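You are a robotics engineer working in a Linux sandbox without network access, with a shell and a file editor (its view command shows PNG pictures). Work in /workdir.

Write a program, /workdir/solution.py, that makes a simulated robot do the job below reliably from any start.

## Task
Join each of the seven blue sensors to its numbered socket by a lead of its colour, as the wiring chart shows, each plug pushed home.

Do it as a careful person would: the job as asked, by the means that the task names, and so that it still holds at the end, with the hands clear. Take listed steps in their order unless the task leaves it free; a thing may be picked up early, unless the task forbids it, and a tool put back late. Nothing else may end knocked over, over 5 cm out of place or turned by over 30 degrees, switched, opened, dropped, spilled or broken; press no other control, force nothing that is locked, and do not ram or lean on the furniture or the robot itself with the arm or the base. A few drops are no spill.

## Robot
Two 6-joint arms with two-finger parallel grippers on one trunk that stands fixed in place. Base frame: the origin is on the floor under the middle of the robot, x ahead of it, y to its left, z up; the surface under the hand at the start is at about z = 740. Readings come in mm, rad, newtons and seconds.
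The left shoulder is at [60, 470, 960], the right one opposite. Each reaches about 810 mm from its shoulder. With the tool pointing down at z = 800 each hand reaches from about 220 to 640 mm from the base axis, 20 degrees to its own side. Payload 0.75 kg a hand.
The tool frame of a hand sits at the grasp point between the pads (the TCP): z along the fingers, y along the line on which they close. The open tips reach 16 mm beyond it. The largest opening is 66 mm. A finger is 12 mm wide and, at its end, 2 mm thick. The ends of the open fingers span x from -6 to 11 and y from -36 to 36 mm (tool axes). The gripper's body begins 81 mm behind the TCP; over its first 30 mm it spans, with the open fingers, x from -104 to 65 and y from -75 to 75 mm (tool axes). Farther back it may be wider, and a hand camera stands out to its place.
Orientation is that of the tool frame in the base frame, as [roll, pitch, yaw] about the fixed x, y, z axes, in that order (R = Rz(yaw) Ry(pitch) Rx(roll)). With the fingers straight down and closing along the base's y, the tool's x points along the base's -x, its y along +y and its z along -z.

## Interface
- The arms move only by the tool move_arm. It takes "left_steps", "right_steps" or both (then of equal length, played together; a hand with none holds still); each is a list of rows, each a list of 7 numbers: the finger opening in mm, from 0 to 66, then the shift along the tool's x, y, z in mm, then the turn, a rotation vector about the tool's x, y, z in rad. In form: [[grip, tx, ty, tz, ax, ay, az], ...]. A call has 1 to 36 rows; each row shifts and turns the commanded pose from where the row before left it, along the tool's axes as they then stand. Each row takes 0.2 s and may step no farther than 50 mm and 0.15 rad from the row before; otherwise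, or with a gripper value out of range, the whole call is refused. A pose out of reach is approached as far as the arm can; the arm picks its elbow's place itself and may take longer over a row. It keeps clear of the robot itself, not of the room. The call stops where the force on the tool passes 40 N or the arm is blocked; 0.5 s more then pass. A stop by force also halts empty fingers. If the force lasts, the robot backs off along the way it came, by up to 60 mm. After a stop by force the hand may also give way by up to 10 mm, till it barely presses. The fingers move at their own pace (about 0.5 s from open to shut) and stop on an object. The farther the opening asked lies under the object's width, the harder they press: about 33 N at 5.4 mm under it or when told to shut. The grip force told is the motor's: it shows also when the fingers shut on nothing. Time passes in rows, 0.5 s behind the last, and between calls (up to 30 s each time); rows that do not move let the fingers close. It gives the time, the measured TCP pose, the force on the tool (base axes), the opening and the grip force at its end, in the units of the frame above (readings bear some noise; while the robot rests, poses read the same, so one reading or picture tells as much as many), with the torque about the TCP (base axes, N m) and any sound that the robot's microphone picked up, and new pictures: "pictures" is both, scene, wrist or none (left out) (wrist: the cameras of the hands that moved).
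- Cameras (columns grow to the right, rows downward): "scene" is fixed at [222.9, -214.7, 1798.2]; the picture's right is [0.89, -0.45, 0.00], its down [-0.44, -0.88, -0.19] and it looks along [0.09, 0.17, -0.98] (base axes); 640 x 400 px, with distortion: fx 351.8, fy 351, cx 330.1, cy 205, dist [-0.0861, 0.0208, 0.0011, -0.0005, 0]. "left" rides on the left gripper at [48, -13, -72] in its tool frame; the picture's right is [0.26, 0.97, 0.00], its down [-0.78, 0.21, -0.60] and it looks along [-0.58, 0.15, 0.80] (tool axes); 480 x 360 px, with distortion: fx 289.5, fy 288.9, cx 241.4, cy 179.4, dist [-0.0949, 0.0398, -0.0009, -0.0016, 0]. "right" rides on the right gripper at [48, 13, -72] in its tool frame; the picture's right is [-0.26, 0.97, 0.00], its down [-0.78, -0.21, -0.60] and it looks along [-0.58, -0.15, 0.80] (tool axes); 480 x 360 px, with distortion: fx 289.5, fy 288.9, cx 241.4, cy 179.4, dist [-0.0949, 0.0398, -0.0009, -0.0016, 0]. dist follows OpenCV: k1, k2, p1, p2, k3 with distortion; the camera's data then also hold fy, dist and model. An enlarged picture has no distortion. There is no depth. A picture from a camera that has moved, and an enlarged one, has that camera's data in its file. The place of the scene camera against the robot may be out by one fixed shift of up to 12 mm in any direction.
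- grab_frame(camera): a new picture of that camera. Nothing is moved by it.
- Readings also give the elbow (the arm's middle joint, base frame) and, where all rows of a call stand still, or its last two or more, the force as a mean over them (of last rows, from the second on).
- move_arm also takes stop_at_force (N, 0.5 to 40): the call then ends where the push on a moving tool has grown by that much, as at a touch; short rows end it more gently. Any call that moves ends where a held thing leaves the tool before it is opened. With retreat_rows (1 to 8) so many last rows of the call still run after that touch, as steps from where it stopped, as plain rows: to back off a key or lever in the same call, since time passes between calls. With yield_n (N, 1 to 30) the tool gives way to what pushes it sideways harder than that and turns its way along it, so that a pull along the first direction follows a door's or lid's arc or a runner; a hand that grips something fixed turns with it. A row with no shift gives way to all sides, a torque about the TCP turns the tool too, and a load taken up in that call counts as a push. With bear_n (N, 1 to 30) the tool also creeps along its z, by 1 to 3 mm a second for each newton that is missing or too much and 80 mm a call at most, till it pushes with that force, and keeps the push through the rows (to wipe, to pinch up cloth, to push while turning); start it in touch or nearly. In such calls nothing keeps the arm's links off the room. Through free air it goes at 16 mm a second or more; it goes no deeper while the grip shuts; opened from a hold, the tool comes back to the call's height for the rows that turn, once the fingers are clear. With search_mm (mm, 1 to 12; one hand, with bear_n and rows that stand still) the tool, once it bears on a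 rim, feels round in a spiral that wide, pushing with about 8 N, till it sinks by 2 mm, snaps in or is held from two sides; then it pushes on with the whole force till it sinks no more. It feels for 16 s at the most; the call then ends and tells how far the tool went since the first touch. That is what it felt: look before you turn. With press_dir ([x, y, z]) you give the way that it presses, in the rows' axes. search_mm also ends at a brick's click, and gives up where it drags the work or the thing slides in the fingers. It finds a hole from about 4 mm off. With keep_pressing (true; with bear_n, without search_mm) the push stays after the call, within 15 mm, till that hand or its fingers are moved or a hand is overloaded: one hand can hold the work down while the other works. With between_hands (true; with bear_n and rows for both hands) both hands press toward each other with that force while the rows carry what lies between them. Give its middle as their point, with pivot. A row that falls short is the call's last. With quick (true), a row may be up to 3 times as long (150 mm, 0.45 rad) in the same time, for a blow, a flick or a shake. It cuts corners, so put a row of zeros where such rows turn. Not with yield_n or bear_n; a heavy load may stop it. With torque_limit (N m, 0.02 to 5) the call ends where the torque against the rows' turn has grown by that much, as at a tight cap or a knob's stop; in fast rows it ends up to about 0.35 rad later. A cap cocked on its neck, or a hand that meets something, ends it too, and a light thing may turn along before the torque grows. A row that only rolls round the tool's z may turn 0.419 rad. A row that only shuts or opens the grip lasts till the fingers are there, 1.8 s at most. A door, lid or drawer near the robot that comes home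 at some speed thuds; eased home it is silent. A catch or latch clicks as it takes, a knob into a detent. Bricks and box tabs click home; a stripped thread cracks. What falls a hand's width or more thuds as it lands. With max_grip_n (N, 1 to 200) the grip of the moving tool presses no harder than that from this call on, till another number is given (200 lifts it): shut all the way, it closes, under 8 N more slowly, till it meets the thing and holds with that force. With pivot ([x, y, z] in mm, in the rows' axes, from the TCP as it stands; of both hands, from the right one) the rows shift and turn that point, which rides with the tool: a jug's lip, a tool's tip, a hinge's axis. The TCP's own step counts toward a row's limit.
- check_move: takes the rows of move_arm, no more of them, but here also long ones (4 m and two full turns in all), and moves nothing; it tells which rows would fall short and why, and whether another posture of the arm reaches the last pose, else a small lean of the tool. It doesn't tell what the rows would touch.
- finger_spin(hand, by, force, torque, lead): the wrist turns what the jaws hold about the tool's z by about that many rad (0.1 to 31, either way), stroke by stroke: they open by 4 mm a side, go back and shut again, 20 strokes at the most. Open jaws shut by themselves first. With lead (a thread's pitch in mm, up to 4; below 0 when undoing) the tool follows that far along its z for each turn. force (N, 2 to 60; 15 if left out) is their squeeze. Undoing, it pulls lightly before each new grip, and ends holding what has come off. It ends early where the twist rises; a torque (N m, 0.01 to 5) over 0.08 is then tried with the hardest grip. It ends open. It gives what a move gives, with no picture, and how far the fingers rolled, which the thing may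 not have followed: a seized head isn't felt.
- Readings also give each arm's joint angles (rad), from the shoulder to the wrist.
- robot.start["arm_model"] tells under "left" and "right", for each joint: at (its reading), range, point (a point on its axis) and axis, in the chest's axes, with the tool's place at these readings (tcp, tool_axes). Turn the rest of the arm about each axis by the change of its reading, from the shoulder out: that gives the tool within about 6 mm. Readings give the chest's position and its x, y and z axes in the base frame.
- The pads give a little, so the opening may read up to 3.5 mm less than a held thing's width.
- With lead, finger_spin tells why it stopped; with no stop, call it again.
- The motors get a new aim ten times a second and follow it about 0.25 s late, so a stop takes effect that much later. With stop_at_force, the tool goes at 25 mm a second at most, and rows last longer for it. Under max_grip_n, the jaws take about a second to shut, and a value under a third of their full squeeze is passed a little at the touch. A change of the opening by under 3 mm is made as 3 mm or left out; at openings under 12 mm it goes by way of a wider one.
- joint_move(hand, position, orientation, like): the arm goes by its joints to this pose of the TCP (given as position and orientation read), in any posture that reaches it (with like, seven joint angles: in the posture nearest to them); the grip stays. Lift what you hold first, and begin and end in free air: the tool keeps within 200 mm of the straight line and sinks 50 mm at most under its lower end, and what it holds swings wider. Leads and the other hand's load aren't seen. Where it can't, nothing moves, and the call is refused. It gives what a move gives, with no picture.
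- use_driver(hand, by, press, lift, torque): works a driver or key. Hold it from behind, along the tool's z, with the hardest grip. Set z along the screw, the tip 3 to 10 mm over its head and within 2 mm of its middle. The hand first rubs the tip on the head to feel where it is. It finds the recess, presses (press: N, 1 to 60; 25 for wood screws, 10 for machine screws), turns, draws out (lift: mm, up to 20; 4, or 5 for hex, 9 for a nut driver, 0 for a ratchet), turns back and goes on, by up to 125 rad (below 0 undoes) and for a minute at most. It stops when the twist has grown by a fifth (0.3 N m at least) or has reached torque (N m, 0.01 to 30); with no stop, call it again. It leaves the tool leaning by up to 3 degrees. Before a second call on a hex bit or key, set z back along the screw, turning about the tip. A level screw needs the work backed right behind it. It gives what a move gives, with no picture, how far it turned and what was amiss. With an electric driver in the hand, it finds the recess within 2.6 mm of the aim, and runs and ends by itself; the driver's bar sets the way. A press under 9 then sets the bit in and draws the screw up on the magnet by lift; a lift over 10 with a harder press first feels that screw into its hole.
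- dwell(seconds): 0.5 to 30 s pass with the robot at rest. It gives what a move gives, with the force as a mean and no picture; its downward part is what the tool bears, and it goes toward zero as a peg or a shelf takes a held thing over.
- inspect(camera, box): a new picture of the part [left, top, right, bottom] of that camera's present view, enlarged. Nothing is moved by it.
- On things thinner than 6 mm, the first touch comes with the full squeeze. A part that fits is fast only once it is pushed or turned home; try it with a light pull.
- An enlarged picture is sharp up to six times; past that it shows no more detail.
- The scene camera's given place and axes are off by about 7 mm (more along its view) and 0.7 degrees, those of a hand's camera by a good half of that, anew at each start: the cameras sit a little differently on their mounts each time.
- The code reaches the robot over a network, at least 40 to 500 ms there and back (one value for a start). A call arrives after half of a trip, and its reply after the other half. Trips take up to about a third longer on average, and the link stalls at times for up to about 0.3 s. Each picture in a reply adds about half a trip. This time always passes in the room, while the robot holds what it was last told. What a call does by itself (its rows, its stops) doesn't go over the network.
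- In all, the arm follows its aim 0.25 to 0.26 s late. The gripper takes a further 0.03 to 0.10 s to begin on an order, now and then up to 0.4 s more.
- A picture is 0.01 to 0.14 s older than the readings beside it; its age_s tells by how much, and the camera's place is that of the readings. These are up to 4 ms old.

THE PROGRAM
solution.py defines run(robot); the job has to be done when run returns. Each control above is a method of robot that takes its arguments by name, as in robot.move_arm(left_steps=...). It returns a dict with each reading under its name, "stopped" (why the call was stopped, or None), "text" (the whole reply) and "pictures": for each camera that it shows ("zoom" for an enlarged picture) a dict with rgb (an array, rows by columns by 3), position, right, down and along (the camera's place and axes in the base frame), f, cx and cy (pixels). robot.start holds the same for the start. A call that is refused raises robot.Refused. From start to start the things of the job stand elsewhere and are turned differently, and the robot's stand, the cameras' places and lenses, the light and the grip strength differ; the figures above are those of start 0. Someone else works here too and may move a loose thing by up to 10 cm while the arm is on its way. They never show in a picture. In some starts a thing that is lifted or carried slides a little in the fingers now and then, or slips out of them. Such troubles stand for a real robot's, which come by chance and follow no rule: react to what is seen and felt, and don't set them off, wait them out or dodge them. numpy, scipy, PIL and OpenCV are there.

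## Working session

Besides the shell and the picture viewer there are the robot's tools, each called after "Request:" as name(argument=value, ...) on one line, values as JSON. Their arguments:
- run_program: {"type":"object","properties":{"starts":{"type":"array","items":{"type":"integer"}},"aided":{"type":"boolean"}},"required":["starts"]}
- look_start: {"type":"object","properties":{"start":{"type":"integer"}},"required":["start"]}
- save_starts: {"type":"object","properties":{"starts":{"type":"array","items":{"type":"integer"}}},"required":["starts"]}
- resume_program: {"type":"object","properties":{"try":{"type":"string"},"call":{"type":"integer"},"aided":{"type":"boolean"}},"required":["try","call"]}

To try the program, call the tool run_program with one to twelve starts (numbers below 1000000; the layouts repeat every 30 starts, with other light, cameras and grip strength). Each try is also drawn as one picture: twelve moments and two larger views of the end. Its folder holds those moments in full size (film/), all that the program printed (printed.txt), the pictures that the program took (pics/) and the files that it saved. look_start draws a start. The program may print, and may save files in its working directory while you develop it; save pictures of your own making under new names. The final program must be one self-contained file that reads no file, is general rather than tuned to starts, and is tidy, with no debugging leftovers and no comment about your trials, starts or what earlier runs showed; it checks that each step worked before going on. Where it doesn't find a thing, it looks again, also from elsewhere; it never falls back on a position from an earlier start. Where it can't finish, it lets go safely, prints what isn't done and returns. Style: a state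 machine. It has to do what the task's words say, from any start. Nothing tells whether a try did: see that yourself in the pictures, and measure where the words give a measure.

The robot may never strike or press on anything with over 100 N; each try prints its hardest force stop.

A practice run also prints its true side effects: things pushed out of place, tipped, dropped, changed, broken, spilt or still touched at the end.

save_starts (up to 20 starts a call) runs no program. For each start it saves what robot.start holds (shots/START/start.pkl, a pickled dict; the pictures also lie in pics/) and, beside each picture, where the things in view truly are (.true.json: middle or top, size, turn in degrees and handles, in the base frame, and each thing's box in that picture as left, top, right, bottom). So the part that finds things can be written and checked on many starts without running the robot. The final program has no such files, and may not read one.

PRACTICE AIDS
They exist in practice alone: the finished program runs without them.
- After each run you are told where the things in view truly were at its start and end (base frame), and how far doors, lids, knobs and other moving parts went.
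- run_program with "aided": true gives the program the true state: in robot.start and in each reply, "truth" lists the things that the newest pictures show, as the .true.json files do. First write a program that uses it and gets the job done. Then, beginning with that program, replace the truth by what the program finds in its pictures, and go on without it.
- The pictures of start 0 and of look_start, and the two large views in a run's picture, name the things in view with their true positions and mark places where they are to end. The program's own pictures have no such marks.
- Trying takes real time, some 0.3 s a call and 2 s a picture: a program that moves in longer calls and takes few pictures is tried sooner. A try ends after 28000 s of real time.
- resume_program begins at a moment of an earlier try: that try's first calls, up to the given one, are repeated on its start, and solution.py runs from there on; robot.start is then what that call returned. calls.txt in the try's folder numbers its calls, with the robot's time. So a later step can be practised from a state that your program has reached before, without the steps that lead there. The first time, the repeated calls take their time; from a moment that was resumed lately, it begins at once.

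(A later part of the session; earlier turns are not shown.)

```bash
cd /workdir; for s in 15 34; do ./lg 037_start$s '1,$' 120 | grep -B22 Traceback | head -22; done; ./lg 037_start37 '1,$' 120 | grep -A60 '#162' | grep -v '^ cand\|^ p[0-9]' | head -40
```

```text
 p074
watch t706#374 [314.3 36.8 926.6] [-0.04 -0.03 1.00] 0.9 [-64.9 37.2 -344.0]
 cand 0.92 0.88 [-22.3 31.6 -4.2] [-0.03 -0.03 1.00]
 p075
watch t708#376 [314.7 36.5 926.5] [-0.03 -0.03 1.00] 0.88 [-64.5 37.0 -344.2]
 cand 0.81 0.7 [-0.57 0.52 1.6] [-0.03 -0.03 1.00]
 p076
watch t710#378 [314.1 37.1 928.1] [-0.03 -0.03 1.00] 0.7 [-64.9 37.4 -342.7]
 cand 0.83 0.71 [-0.36 0.45 1.6] [-0.03 -0.03 1.00]
 p077
watch t712#380 [314.3 37.0 928.1] [-0.03 -0.03 1.00] 0.71 [-64.7 37.4 -342.8]
shut left 2.7 [-62.0 0.13 16.8] [0.98 0.00 -0.18]
== plug_sensor t718#384
sight 53 [0.06 -0.30 -0.66 0.14 -0.00 0.06]
 cand 0.73 0.23 [3.4 6.9 -2.4] [0.10 0.11 0.99]
 cand 0.25 0.06 [-0.12 -0.16 6.3] [-0.06 -0.33 0.94]
 p079
held 13.4 [26.2 -0.10 29.6] [-0.88 -0.08 -0.47] 0.23
sight 61 [0.13 0.41 -0.57 0.16 -0.04 0.13]
 cand 0.45 0.16 [-3.6 -7.3 1.18] [-0.11 -0.10 0.99]
 cand 0.36 0.05 [1.32 -5.0 -7.4] [-0.13 -0.18 0.98]
 p080
watch t1376#737 [274.3 37.6 916.0] [-0.05 -0.05 1.00] 0.97 [-66.7 31.1 -346.1]
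 cand 1.0 0.95 [-24.6 24.2 -5.5] [-0.05 -0.05 1.00]
 p149
watch t1378#739 [274.4 37.3 916.1] [-0.05 -0.05 1.00] 0.95 [-66.6 30.9 -346.3]
 cand 0.83 0.69 [0.08 2.8 2.0] [-0.04 -0.04 1.00]
 p150
watch t1380#741 [274.4 40.2 918.0] [-0.04 -0.04 1.00] 0.69 [-66.5 33.7 -344.5]
 cand 0.8 0.62 [0.30 2.8 2.1] [-0.04 -0.04 1.00]
 p151
watch t1382#743 [274.7 40.2 918.1] [-0.04 -0.04 1.00] 0.62 [-66.1 33.7 -344.6]
shut left 2.7 [-62.2 0.09 16.1] [0.98 -0.00 -0.18]
== plug_sensor t1389#748
sight 69 [1.07 0.42 -0.11 -0.03 0.90 0.03]
 cand 0.78 0.49 [-0.64 -1.21 0.46] [0.04 -0.00 1.00]
 cand 0.25 0.05 [-1.6 8.3 -7.7] [-0.04 0.15 0.99]
 cand 0.1 0.01 [-3.6 -1.7 9.6] [0.20 0.25 0.95]
 p153
held 13.1 [26.2 -0.05 27.7] [-0.81 0.01 -0.59] 0.49
sight 47 [0.31 -0.22 0.06 0.15 0.56 0.04]
 cand 0.39 0.06 [2.3 4.0 -0.27] [-0.09 -0.16 0.98]
 cand 0.21 0.04 [-1.14 2.5 -2.3] [-0.04 0.28 0.96]
 p154
== plug_sensor t359#162
sight 0 [0.00 0.00 0.00 0.00 0.00 0.00]
held 13.2 [26.8 0.12 27.4] [-0.81 0.01 -0.58] 0.59
sight 0 [0.60 -0.67 0.43 0.03 0.04 0.00]
held 13.2 [23.3 -0.20 30.8] [-0.71 0.03 -0.70] 0.46
 peck 8 [0.00 0.00 0.00] [-0.20 1.8 0.58]
 push 5 -0.5 
 peck 8 [0.00 -0.25 0.00] [0.29 -0.76 0.72]
 push 5 -0.5 
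 peck 8 [-0.50 0.00 0.00] [0.86 -0.10 0.58]
 push 5 -0.5 
 peck 8 [-1.00 0.00 0.00] [-1.00 -0.72 0.57]
 push 5 -0.7 
 peck 8 [-1.25 0.25 0.00] [-1.9 0.80 0.47]
 push 5 -0.5 
sight 0 [-1.5 -0.57 -0.58 -0.10 0.14 0.21]
held 13.2 [27.2 0.46 26.7] [-0.82 0.00 -0.57] 0.54
sight 21 [1.01 -0.17 -0.29 0.22 -0.06 0.20]
held 13.2 [24.5 0.05 28.1] [-0.72 0.03 -0.69] 0.45
 peck 8 [-1.00 -1.00 0.00] [0.20 -0.46 1.12]
 push 5 -1.1 
 peck 8 [-1.00 -1.25 0.00] [0.54 -1.49 1.14]
 push 5 -1.2 
 peck 8 [-1.00 -1.25 0.00] [-0.43 -0.84 1.24]
 push 5 -1.0 
 peck 8 [-1.25 -1.5 0.00] [-2.0 -0.48 1.27]
 push 5 -1.4 
 peck 8 [-0.25 -2.2 0.00] [-0.18 -3.0 1.28]
 push 5 -1.2 
sight 0 [-0.81 -0.88 -1.00 -0.17 0.06 0.11]
held 13.2 [27.1 0.40 26.9] [-0.82 0.00 -0.57] 0.59
sight 0 [0.23 0.46 0.32 -0.01 -0.04 -0.06]
held 13.2 [24.1 -0.13 30.3] [-0.75 0.02 -0.66] 0.47
 peck 8 [-1.25 -2.0 0.00] [-1.04 -0.89 0.13]
 push 5 0.1 
 peck 8 [1.8 1.25 0.00] [1.44 1.13 0.00]
 push 5 0.0 
 peck 8 [-0.50 1.5 0.00] [0.71 2.4 0.03]
 push 5 0.0 
 peck 8 [-0.75 1.5 0.00] [-0.76 1.35 0.16]
```

```bash
cd /workdir && ls && wc -l src/*.py && cat mk && cat sm && cat lg && cat show.py
```

```text
__pycache__
dev.py
k1.py
k2.py
lg
mk
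old
pics
plot.py
runs
shots
show.py
sm
solution.py
src
start0
t10.py
t11.py
t12.py
t13.py
t3.py
t4.py
t5.py
t6.py
t7.py
t8.py
t9.py
util.py
v
  154 src/a_geom.py
  237 src/b_panel.py
  192 src/c_plug.py
   97 src/d_survey.py
  100 src/f_arm.py
  233 src/g_rig.py
  403 src/h_job.py
   57 src/z_dev.py
 1473 total
#!/bin/bash
# mk [0|1] [RUN CALL]: dev build; mk final: clean build
if [ "$1" = final ]; then cat src/[a-w]_*.py | grep -v '  #D$' > solution.py; else
R=""; if [ -n "$2" ]; then f=$(ls runs/$2*/c$(printf %04d $3)_*.ck | tail -1); echo $f; R=$(base64 -w0 $f); fi
(cat src/[a-z]_*.py src/zz_*.py 2>/dev/null; echo "FULL=${1:-1}"; echo "RESUME='$R'") > solution.py; fi
python3 -m py_compile solution.py && wc -l solution.py
#!/usr/bin/env python3
# sm RUN: one line per lead
import sys,glob,re
for d in sorted(glob.glob(f'runs/{sys.argv[1]}*')):
    print('##',d[5:],end=''); n=0
    for l in open(d+'/log.txt'):
        w=l.split()
        if not w: continue
        if w[0]=='CHOSE': print(f'\n s{w[1]} {w[2][0]} c{w[3]} {w[4][0]}{w[5][:2]}',end=' ')
        elif w[0]=='==' : t=w[2]; print('swap' if w[1]=='swap' else '',end=''); st=w[1]
        elif w[0]=='peck': n+=1
        elif w[0]=='SEATED': print(f'[{n}p {t}]',end=' '); n=0
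        elif w[0]=='SETBACK': print(f'\n   !{st} {t} '+' '.join(w[1:])[:110],end=' ')
        elif w[0]=='NOTE': print('{'+' '.join(w[1:])[:90]+'}',end=' ')
        elif 'Setback:' in w[0] or 'Error' in w[0]: print(f'\n   EXC {st} {t} {n}p',' '.join(w)[:130],end='')
    print()
#!/bin/bash
cat runs/$1*/log.txt | sed 's/right //; s/  */ /g; s/\[ /[/g; s/ \]/]/g' | cut -c1-${3:-170} | sed -n "${2:-1,\$}p"
from dev import *
# show.py RUN names [a:b] [cols] [width]
vs=views(sys.argv[1],*sys.argv[2].split(','))
if len(sys.argv)>3 and sys.argv[3]!='-':
    if ':' in sys.argv[3]: a,b=sys.argv[3].split(':'); vs=[v for v in vs if int(a)<=int(v.name[:3])<=int(b)]
    else: vs=[v for v in vs if int(v.name[:3]) in map(int,sys.argv[3].split(','))]
W=int(sys.argv[5]) if len(sys.argv)>5 else 380; ims=[]
for v in vs:
    k=W/v.size[0]; im=cv2.resize(v.rgb[:,:,::-1],None,fx=k,fy=k,interpolation=cv2.INTER_AREA); im=np.clip(im*min(2,200/np.percentile(im,95)),0,255).astype(np.uint8)
    if hasattr(v,'d'): dots(im,v.project(PanelFit(v,v.panel,None).points,nudged((v.p,v.R),v.d)),k)
    if getattr(v,'best',None): drawplug(im,v,mkplug(v.best),k)
    elif getattr(v,'guess',None): drawplug(im,v,mkplug(v.guess),k,(255,0,255))
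    cv2.putText(im,v.name,(4,16),0,.5,(0,255,0),1); ims.append(im)
sheet(ims,'v/a.png',int(sys.argv[4]) if len(sys.argv)>4 else 5); print(len(ims))
```

```bash
cd /workdir && cat src/a_geom.py src/f_arm.py src/g_rig.py
```

```text
import itertools
import time

import cv2
import numpy as np
from scipy import ndimage
from scipy.optimize import least_squares, linear_sum_assignment
from scipy.spatial.transform import Rotation

HANDS = ("left", "right")
SIDE = {"left": -1, "right": 1}
UP = np.array([0.0, 0.0, 1.0])
TABLE = 740.0


def unit(v):
    v = np.asarray(v, float)
    return v / np.linalg.norm(v, axis=-1, keepdims=True)


def turn(rotvec):
    return cv2.Rodrigues(np.asarray(rotvec, float))[0]


def turn_of(R):
    return Rotation.from_matrix(R).as_rotvec()


def rot(axis, a):
    c, s = np.cos(a), np.sin(a)
    if axis == 0:
        return np.array([[1, 0, 0], [0, c, -s], [0, s, c]])
    if axis == 1:
        return np.array([[c, 0, s], [0, 1, 0], [-s, 0, c]])
    return np.array([[c, -s, 0], [s, c, 0], [0, 0, 1]])


def heading(azimuth):
    return np.array([np.cos(azimuth), np.sin(azimuth), 0.0])


def leaning(azimuth, lean, side=1):
    """Tool axes with the fingers leaning from straight down toward an azimuth.
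    With side 1 the hand camera is on the underside, with -1 on the upper side."""
    h = heading(azimuth)
    z = np.sin(lean) * h - np.cos(lean) * UP
    x = -side * (np.cos(lean) * h + np.sin(lean) * UP)
    return np.stack([x, np.cross(z, x), z], 1)


# ---------------------------------------------------------------- arm kinematics

UPPER_ARM = np.array([60.0, 0.0, 300.0])
FOREARM = 300.0
HAND_LENGTH = 199.7
TOOL_AT_ZERO = np.array([[0, 0, 1.0], [0, 1, 0], [-1, 0, 0]])
JOINT_LOW = np.array([-3.054, -1.815, 0.3, -3.054, -1.833, -3.054])
JOINT_HIGH = np.array([3.054, 1.222, 3.107, 3.054, 2.199, 3.054])


def shoulder(hand):
    return np.array([60.0, -470.0 * SIDE[hand], 960.0])


def forward(hand, q):
    s = SIDE[hand]
    upper = rot(2, s * q[0]) @ rot(1, q[1])
    fore = upper @ rot(1, q[2] - np.pi / 2)
    R = fore @ rot(0, s * q[3]) @ rot(1, q[4]) @ rot(0, s * q[5]) @ TOOL_AT_ZERO
    return shoulder(hand) + upper @ UPPER_ARM + fore[:, 0] * FOREARM + R[:, 2] * HAND_LENGTH, R


def inverse(hand, p, R, bend=1):
    """Joint angles for a tool pose (bend: sign of the wrist's pitch), or None."""
    s = SIDE[hand]
    w = p - R[:, 2] * HAND_LENGTH - shoulder(hand)
    length, crook = np.linalg.norm(UPPER_ARM), np.arctan2(UPPER_ARM[0], UPPER_ARM[2])
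    c = (w @ w - length ** 2 - FOREARM ** 2) / (2 * length * FOREARM)
    if abs(c) > 1:
        return None
    e = np.arccos(c)
    waist = np.arctan2(w[1], w[0])
    lift = np.arctan2(np.hypot(w[0], w[1]), w[2]) - crook - np.arctan2(
        FOREARM * np.sin(e), length + FOREARM * np.cos(e))
    M = (rot(2, waist) @ rot(1, lift + e + crook - np.pi / 2)).T @ R @ TOOL_AT_ZERO.T
    return np.array([s * waist, lift, e + crook, s * np.arctan2(bend * M[1, 0], -bend * M[2, 0]),
                     bend * np.arccos(np.clip(M[0, 0], -1, 1)),
                     s * np.arctan2(bend * M[0, 1], bend * M[0, 2])])


# ---------------------------------------------------------------- cameras

class View:
    """A picture with its camera: place p and axes R (right, down, along as columns)."""

    def __init__(self, picture):
        self.rgb = np.asarray(picture["rgb"])
        self.p = np.array(picture["position"], float)
        u, _, v = np.linalg.svd(np.stack([picture[k] for k in ("right", "down", "along")], 1))
        self.R = u @ v
        self.f = np.array([picture["f"], picture.get("fy", picture["f"])], float)
        self.c = np.array([picture["cx"], picture["cy"]], float)
        dist = picture.get("dist")
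        self.dist = np.zeros(5) if dist is None else np.array(dist, float)
        self.size = np.array(self.rgb.shape[1::-1])

    def project(self, points, pose=None):
        p, R = pose or (self.p, self.R)
        d = (np.asarray(points, float) - p) @ R
        z = np.maximum(d[..., 2], 1.0)
        x, y = np.clip(d[..., 0] / z, -3, 3), np.clip(d[..., 1] / z, -3, 3)
        k1, k2, p1, p2, _ = self.dist
        r2 = np.minimum(x * x + y * y, 2.0)
        g = 1 + k1 * r2 + k2 * r2 * r2
        return np.stack([x * g + 2 * p1 * x * y + p2 * (r2 + 2 * x * x),
                         y * g + p1 * (r2 + 2 * y * y) + 2 * p2 * x * y], -1) * self.f + self.c

    def rays(self, pixels):
        n = (np.asarray(pixels, float).reshape(-1, 1, 2) - self.c) / self.f
        n = cv2.undistortPointsIter(n, np.eye(3), self.dist, None, None, (3, 20, 1e-8))[:, 0]
        return np.c_[n, np.ones(len(n))] @ self.R.T

    def on_level(self, pixels, z):
        d = self.rays(pixels)
        return self.p + d * ((z - self.p[2]) / d[:, 2])[:, None]

    def inside(self, pixels, margin=0):
        return ((pixels >= margin) & (pixels <= self.size - 1 - margin)).all(-1)

    def sample(self, points, image=None):
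        return sample(self.rgb if image is None else image, self.project(points))


def sample(image, pixels):
    """Bilinear samples of an image at an array of pixel positions."""
    flat = np.asarray(pixels, np.float32).reshape(-1, 2)
    grid = np.zeros((-(-len(flat) // 512) * 512, 2), np.float32)
    grid[:len(flat)] = flat
    out = cv2.remap(image, grid.reshape(-1, 512, 2), None, cv2.INTER_LINEAR,
                    borderMode=cv2.BORDER_REPLICATE)
    return out.reshape(len(grid), -1)[:len(flat)].reshape(pixels.shape[:-1] + image.shape[2:])


def nudged(pose, d):
    """A pose shifted by d[:3] and turned about its own place by d[3:]."""
    return pose[0] + d[:3], turn(d[3:]) @ pose[1]


def moved(pose, shift):
    return pose[0] + shift, pose[1]


def pose_change(a, b):
    return np.r_[b[0] - a[0], turn_of(b[1] @ a[1].T)]


# ---------------------------------------------------------------- the arms

# Balls (x, y, z, radius) that fill the hand behind the fingers' ends, in tool axes.
HAND_BALLS = np.array([[x, y, -97, 19] for x in (-12, 12) for y in (-58, -20, 20, 58)]
                      + [[0, -17, -52, 17], [0, 17, -52, 17], [50, 0, -92, 16], [-48, 0, -108, 20],
                         [-83, -8, -100, 22], [-83, 8, -100, 22], [0, 0, -140, 36], [0, 0, -195, 38]], float)
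DESK_FRONT, DESK_TOP = 182.0, 835.0


def jacobian(hand, q):
    pose = forward(hand, q)
    return np.stack([pose_change(pose, forward(hand, q + s)) / 1e-5 for s in 1e-5 * np.eye(6)], 1)


def with_tool_at(hand, q, place):
    """Joint angles with the wrist as in q that put the tool at a place, or as near as they can."""
    q = q.copy()
    for _ in range(12):
        p = forward(hand, q)[0]
        if np.linalg.norm(place - p) < 0.05:
            break
        J = np.stack([(forward(hand, q + s)[0] - p) / 1e-4 for s in 1e-4 * np.eye(6)[:3]], 1)
        q[:3] += np.clip(np.linalg.solve(J.T @ J + 200 * np.eye(3), J.T @ (place - p)), -0.3, 0.3)
        q[:3] = np.clip(q[:3], JOINT_LOW[:3] + 0.03, JOINT_HIGH[:3] - 0.03)
    return q


def box_distance(points, low, high):
    d = np.maximum(np.asarray(low) - points, points - np.asarray(high))
    return np.linalg.norm(np.maximum(d, 0), axis=-1) + np.minimum(d.max(-1), 0)


class Arm:
    """One arm. It is steered in joint angles, each led by what friction and sag hold it back."""

    DRAG = np.array([1.8, 12.0, 6.5, 2.0, 3.0, 2.0]) * 1e-3
    SAG = np.array([0.0, 15.0, 5.0, 2.0, -1.0, 0.0]) * 1e-3
    FINE = np.array([0.5, 0.7, 0.8, 3.0, 2.0, 4.0]) * 1e-3
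    STIFFNESS = np.array([55.0, 350.0, 300.0, 100.0, 48.0, 13.0]) * 1e3

    def __init__(self, start, hand, calibration):
        self.hand, self.side, self.calibration = hand, SIDE[hand], calibration
        self.take(start)
        self.told, self.opening = self.reading, 66.0
        self.lead = np.stack([-self.DRAG, self.DRAG]) - self.SAG
        view, (p, R) = View(start["pictures"][hand]), forward(hand, self.q)
        self.lens, self.mount = view, (R.T @ (view.p - p), R.T @ view.R)
        self.light = np.median(view.rgb[:len(view.rgb) // 2], axis=(0, 1))
        self.grip = self.held = None

    def take(self, reply):
        def value(name):
            return np.array(reply[f"{self.hand}_{name}"], float)

        self.reading = value("position"), Rotation.from_euler("xyz", value("orientation")).as_matrix()
        self.q = self.merged(np.delete(value("joint angles"), 2), self.reading)
        self.force, self.gap = value("contact_force"), float(value("finger_gap"))

    def merged(self, q, pose):
        """The joint angles that best agree with a reading of them and one of the tool's pose."""
        weights = 5e-4 / np.array([0.15, 0.15, 0.15, 8e-4, 8e-4, 8e-4])
        J = jacobian(self.hand, q) * weights[:, None]
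        gap = pose_change(forward(self.hand, q), pose) * weights
        return q + np.linalg.solve(J.T @ J + np.eye(6), J.T @ gap)

    @property
    def pose(self):
        return self.calibration.tool(self.hand, self.q)

    @property
    def camera(self):
        return self.calibration.camera(self.hand, self.q, self.mount)

    def joints(self, pose):
        """Joint angles for a pose, or None if it is out of reach."""
        q = self.calibration.joints(self.hand, *pose)
        return q if q is not None and (q > JOINT_LOW + 0.02).all() and (q < JOINT_HIGH - 0.02).all() else None

    def balls(self, q):
        """Middles and radii of balls that fill the hand and the forearm."""
        p, R = self.calibration.tool(self.hand, q)
        elbow = shoulder(self.hand) + rot(2, self.side * q[0]) @ rot(1, q[1]) @ UPPER_ARM
        forearm = np.linspace(elbow, p - R[:, 2] * HAND_LENGTH, 7)[:-1]
        return np.vstack([p + HAND_BALLS[:, :3] @ R.T, forearm]), np.r_[HAND_BALLS[:, 3], [36.0] * 6]

    def way(self, start, end, shares):
        """Joint angles on the way on which the tool goes straight and the wrist's joints turn evenly."""
        a, b = forward(self.hand, start)[0], forward(self.hand, end)[0]
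        return [with_tool_at(self.hand, start + (end - start) * s, a + (b - a) * s) for s in shares]

    def led(self, q, way):
        share = 0.5 + 0.5 * np.clip(way / self.FINE, -1, 1) ** 3
        return q + self.lead[0] * (1 - share) + self.lead[1] * share

    def learn_lead(self, goal, way):
        miss = np.clip(goal - self.q, -0.008, 0.008) * np.array([0.6, 0.7, 0.7, 0.2, 0.3, 0.2])
        self.lead[0] += miss * np.where(way < 0, 1, 0.5)
        self.lead[1] += miss * np.where(way > 0, 1, 0.5)


# ---------------------------------------------------------------- moving and looking

class Setback(Exception):
    """A step did not work out."""


class Rig:
    """Both arms and the cameras, with what is known of the things that the arms must keep off."""

    READY = np.array([0.45, -0.17, 1.65, 0.0, 1.68, 0.0])
    PARKED = np.array([2.3, -0.17, 1.65, 0.0, 1.68, 0.0])

    def __init__(self, robot):
        self.robot, self.calibration = robot, Calibration()
        self.arms = [Arm(robot.start, hand, self.calibration) for hand in HANDS]
        self.scene = View(robot.start["pictures"]["scene"])
        self.panel = self.chart = None
        self.heard = ""

    def other(self, arm):
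        return self.arms[1 - self.arms.index(arm)]

    def call(self, control, **arguments):
        reply = getattr(self.robot, control)(**arguments)
        for arm in self.arms:
            arm.take(reply)
        self.heard += " ".join(line for line in reply["text"].splitlines() if line.startswith("heard"))
        return reply

    def play(self, aims):
        """Takes each arm through its list of aims, given as joint angles or as told poses."""
        rows, told = {arm: [] for arm in aims}, {arm: arm.told for arm in aims}
        for step in zip(*aims.values()):
            poses = {arm: aim if isinstance(aim, tuple) else forward(arm.hand, aim) for arm, aim in zip(aims, step)}
            sizes = [np.linalg.norm(pose_change(told[arm], pose).reshape(2, 3), axis=1) for arm, pose in poses.items()]
            for left in range(1 + int((np.array(sizes) / [48, 0.145]).max()), 0, -1):
                for arm, pose in poses.items():
                    p, R = told[arm]
                    shift, turning = pose_change(told[arm], pose).reshape(2, 3) @ R / left
                    shift, turning = shift.round(1), turning.round(3)  # the steps that the robot takes
                    rows[arm].append([arm.opening, *shift.tolist(), *turning.tolist()])
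                    told[arm] = p + R @ shift, R @ turn(turning)
        for k in range(0, max(map(len, rows.values())), 36):
            reply = self.call("move_arm", **{arm.hand + "_steps": r[k:k + 36] for arm, r in rows.items()})
            if reply["stopped"]:
                for arm in aims:
                    arm.told = arm.reading
                raise Setback(f"the arm was stopped ({reply['stopped']})")
        for arm in aims:
            arm.told = told[arm]

    def reach(self, arm, goal):
        """Joint angles for a goal that is given as a pose or as joint angles."""
        q = arm.joints(goal) if isinstance(goal, tuple) else goal
        if q is None:
            raise Setback(f"the {arm.hand} arm can't reach there")
        return q

    def go(self, goals, speed=150.0, smooth=False):
        """Moves arms straight to their goals, together; smoothly, for a hanging lead's sake."""
        ends = {arm: self.reach(arm, goal) for arm, goal in goals.items()}
        seconds = max(max(np.linalg.norm(forward(arm.hand, q)[0] - arm.reading[0]) / speed,
                          abs(q - arm.q).max() * 300 / speed) for arm, q in ends.items())
        count = int(np.clip(seconds / 0.2, 21, 36)) if smooth else 1 + int(seconds / 0.2)
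        shares = np.arange(1, count + 1) / count
        if smooth:
            shares -= np.sin(2 * np.pi * shares) / (2 * np.pi)
        aims = {}
        for arm, q in ends.items():
            way = arm.way(arm.q, q, shares[:-1]) + [q]
            aims[arm] = [arm.led(b, b - a) for a, b in zip([arm.q] + way, way)]
        self.play(aims)

    def clearance(self, arm, q):
        """How far the arm stays from the bench, the desk, the panel, the chart and the other arm."""
        middles, radii = arm.balls(q)
        others, their_radii = self.other(arm).balls(self.other(arm).q)
        gaps = [middles[:, 2] - TABLE, box_distance(middles, (-300, -650, 0), (DESK_FRONT, 650, DESK_TOP)),
                (np.linalg.norm(middles[:, None] - others, axis=2) - their_radii).min(1)]
        gaps += [thing.distance(middles) for thing in (self.panel, self.chart) if thing]
        return (np.min(gaps, axis=0) - radii).min()

    def travel(self, arm, goal):
        """Moves an empty hand to a goal, by a way that keeps clear of things."""
        end = self.reach(arm, goal)
        if arm.q[0] > 2.0:
            self.swing(arm, self.READY)
        a, b = arm.reading[0], forward(arm.hand, end)[0]
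        wanted = min(self.clearance(arm, arm.q) - 3, self.clearance(arm, end) - 3, 25)
        best = None
        for level, aside in ((0, 0), (950, 0), (1050, 0), (1050, 120), (1150, 120), (1100, 240)):
            stops = [arm.q, end]
            if level:
                shift = np.array([0, -arm.side * aside, 0])
                stops[1:1] = [with_tool_at(arm.hand, q, np.r_[p[:2], max(p[2], level)] + shift)
                              for q, p in ((arm.q, a), (end, b))]
            room = min(self.clearance(arm, q) for pair in zip(stops, stops[1:])
                       for q in arm.way(*pair, np.linspace(0, 1, 9)))
            if best is None or room > best[0]:
                best = room, stops
            if room >= wanted:
                break
        for q in best[1][1:]:
            if abs(q - arm.q).max() > 0.03 or q is end:
                self.go({arm: q})

    def swing(self, arm, q):
        """A joint move through free air, after which the told pose is known exactly."""
        p, R = forward(arm.hand, q)
        self.call("joint_move", hand=arm.hand, position=p.tolist(), like=np.insert(q, 2, 0).tolist(),
                  orientation=Rotation.from_matrix(R).as_euler("xyz").tolist())
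        arm.told = p, R

    def park(self, arm):
        """Takes an arm back over the robot's desk, out of the scene camera's way."""
        if arm.q[0] < 2.0:
            self.travel(arm, self.READY)
            self.swing(arm, self.PARKED)

    def creep(self, arm, pose):
        """A short move that also learns how far each joint has to be led."""
        goal = self.reach(arm, pose)
        way = goal - arm.q
        self.play({arm: [arm.led(goal, way)]})
        arm.learn_lead(goal, way)

    def settle(self, arm, pose, within, point=(0, 0, 0), tries=8):
        """Creeps up to a pose, till a point of the tool is within these distances (level, height)."""
        for _ in range(tries):
            p, R = arm.pose
            miss = p + R @ point - pose[0] - pose[1] @ point
            if np.hypot(*miss[:2]) < within[0] and abs(miss[2]) < within[1]:
                return
            self.creep(arm, pose)

    def peck(self, arm, told):
        """Lifts the tool and lets it down to a told pose, always by the same way, so that the
        joints' friction holds it back alike each time."""
        across = unit(np.cross(UP, told[0] - shoulder(arm.hand)))
        way = np.array([(4, 34), (9, 35), (8, 28), (5, 22), (2.5, 16), (0, 10), (0, 5), (0, 0)]) @ [across, UP]
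        raised = inverse(arm.hand, *told) - [0, 0.045, 0, 0, 0, 0]
        self.play({arm: [raised] + [moved(told, shift) for shift in way]})

    def press(self, arm, told, force):
        """Aims beyond a told pose by as much as makes the tool push with this force."""
        J = jacobian(arm.hand, arm.q)
        aim = nudged(told, J @ (J[:3].T @ force / arm.STIFFNESS))
        self.play({arm: [aim, aim]})

    def set_fingers(self, arm, opening):
        arm.opening = float(opening)
        self.call("move_arm", **{arm.hand + "_steps": [[arm.opening] + [0.0] * 6]})

    def picture(self, arm=None, corner=None, zoom=1.0):
        """A picture from an arm's camera or the scene camera, or the part from a corner on, enlarged."""
        lens, name = (arm.lens, arm.hand) if arm else (self.scene, "scene")
        if zoom < 1.1:
            view = View(self.robot.grab_frame(camera=name)["pictures"][name])
        else:
            size = lens.size / zoom
            corner = np.clip(corner, 0, lens.size - size)
            box = np.round(np.r_[corner, corner + size]).astype(int).tolist()
            view = View(self.robot.inspect(camera=name, box=box)["pictures"]["zoom"])
        if arm:
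            R = view.R @ arm.mount[1].T
            arm.q = arm.merged(arm.q, (view.p - R @ arm.mount[0], R))
        view.p, view.R = arm.camera if arm else (self.scene.p, self.scene.R)
        return view

    def close_up(self, arm, point, radius):
        """A picture of all that lies within a radius of a point."""
        lens, pose = (arm.lens, arm.camera) if arm else (self.scene, (self.scene.p, self.scene.R))
        pixels = lens.project(point + radius * np.vstack([pose[1].T[:2], -pose[1].T[:2]]), pose)
        zoom = min((lens.size / np.ptp(pixels, axis=0)).min(), 6.0)
        return self.picture(arm, (pixels.min(0) + pixels.max(0) - lens.size / zoom) / 2, zoom)

    def cover(self, points, zoom):
        """Enlarged scene pictures that together show all these points."""
        views, size = [], self.scene.size / zoom
        pixels = self.scene.project(points)
        pixels = pixels[self.scene.inside(pixels, 3)]
        while len(pixels):
            first = pixels[pixels[:, 0].argmin()]
            corners = np.clip(first - 3 - np.outer(np.linspace(0, 1, 9), [0, size[1] - 6]), 0, self.scene.size - size)
            shown = (abs(pixels - corners[:, None] - size / 2) <= size / 2 - 2).all(2)
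            k = shown.sum(1).argmax()
            views.append(self.picture(None, corners[k], zoom))
            pixels = pixels[~shown[k]]
        return views

    def sight(self, arm, enough=45):
        """Corrects the calibration by an arm's picture of the panel. Returns the picture with the
        camera's pose as the picture itself tells it, or None if it doesn't show the panel."""
        view = self.picture(arm)
        J, spread = self.calibration.spread(arm.hand, arm.q, arm.mount)
        fit = PanelFit(view, self.panel, spread + np.diag(np.r_[[1.5] * 3, [0.006] * 3] ** 2))
        d, _, count = fit.best()
        log("sight", arm.hand, count, d * DEG)  #D
        keepsight(view, d, count >= enough, arm)  #D
        if count < enough:
            return None
        held = arm.held and arm.held.carried(arm.pose).seen_from(arm.camera)
        self.calibration.learn(J, spread, *fit_pose(view, spread, *fit.edges(d, 2), 0.6, d)[:2])
        arm.held = held and held.carried(arm.camera).seen_from(arm.pose)
        view.p, view.R = nudged((view.p, view.R), d)
        return view

    def find_plug(self, arm, guess, reaches, swing, lying=False, held=False):
        """Looks for a plug near a guess with an arm's camera. The reaches are sideways, along the plug
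        and toward the camera. Returns None if it isn't there."""
        middle = guess.at(31.0)
        view = self.close_up(arm, guess.at(24.0), max(reaches[0] + 20, reaches[1] + 32))
        distance = np.linalg.norm(middle - view.p)
        front = UP if lying else unit(np.cross(guess.axis, np.cross(view.p - middle, guess.axis)))
        side = unit(np.cross(front, guess.axis))
        middles = lattice(middle, (side, guess.axis, front if lying else unit(view.p - middle)), reaches,
                          (1.5, 2.0, 0.08 * distance))
        axes = unit(lattice(guess.axis, (side, front), (0.1, swing) if held else (swing, 0), (0.12, 0.2)))
        finder = PlugFinder(view, arm.light, view.f[0] / distance)
        spread = np.diag([16.0, 16.0, 4.0]) if lying else 0.06 * distance
        best = None
        for rough in finder.best(guess.colour, middles, axes, 3, held):
            plug = fit_plug(view, rough, rough, spread, 0.25)
            plug.score *= finder.scores(plug.colour, plug.tip[None], plug.axis[None], held)[0]
            log("   cand", round(rough.score, 2), round(plug.score, 2), plug.at(31.0) - middle, plug.axis)  #D
            if plug.score > (best.score if best else 0.2):
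                best = plug
            if plug.score > 0.55:
                break
        keep(view, guess, best, arm.light)  #D
        return best
```

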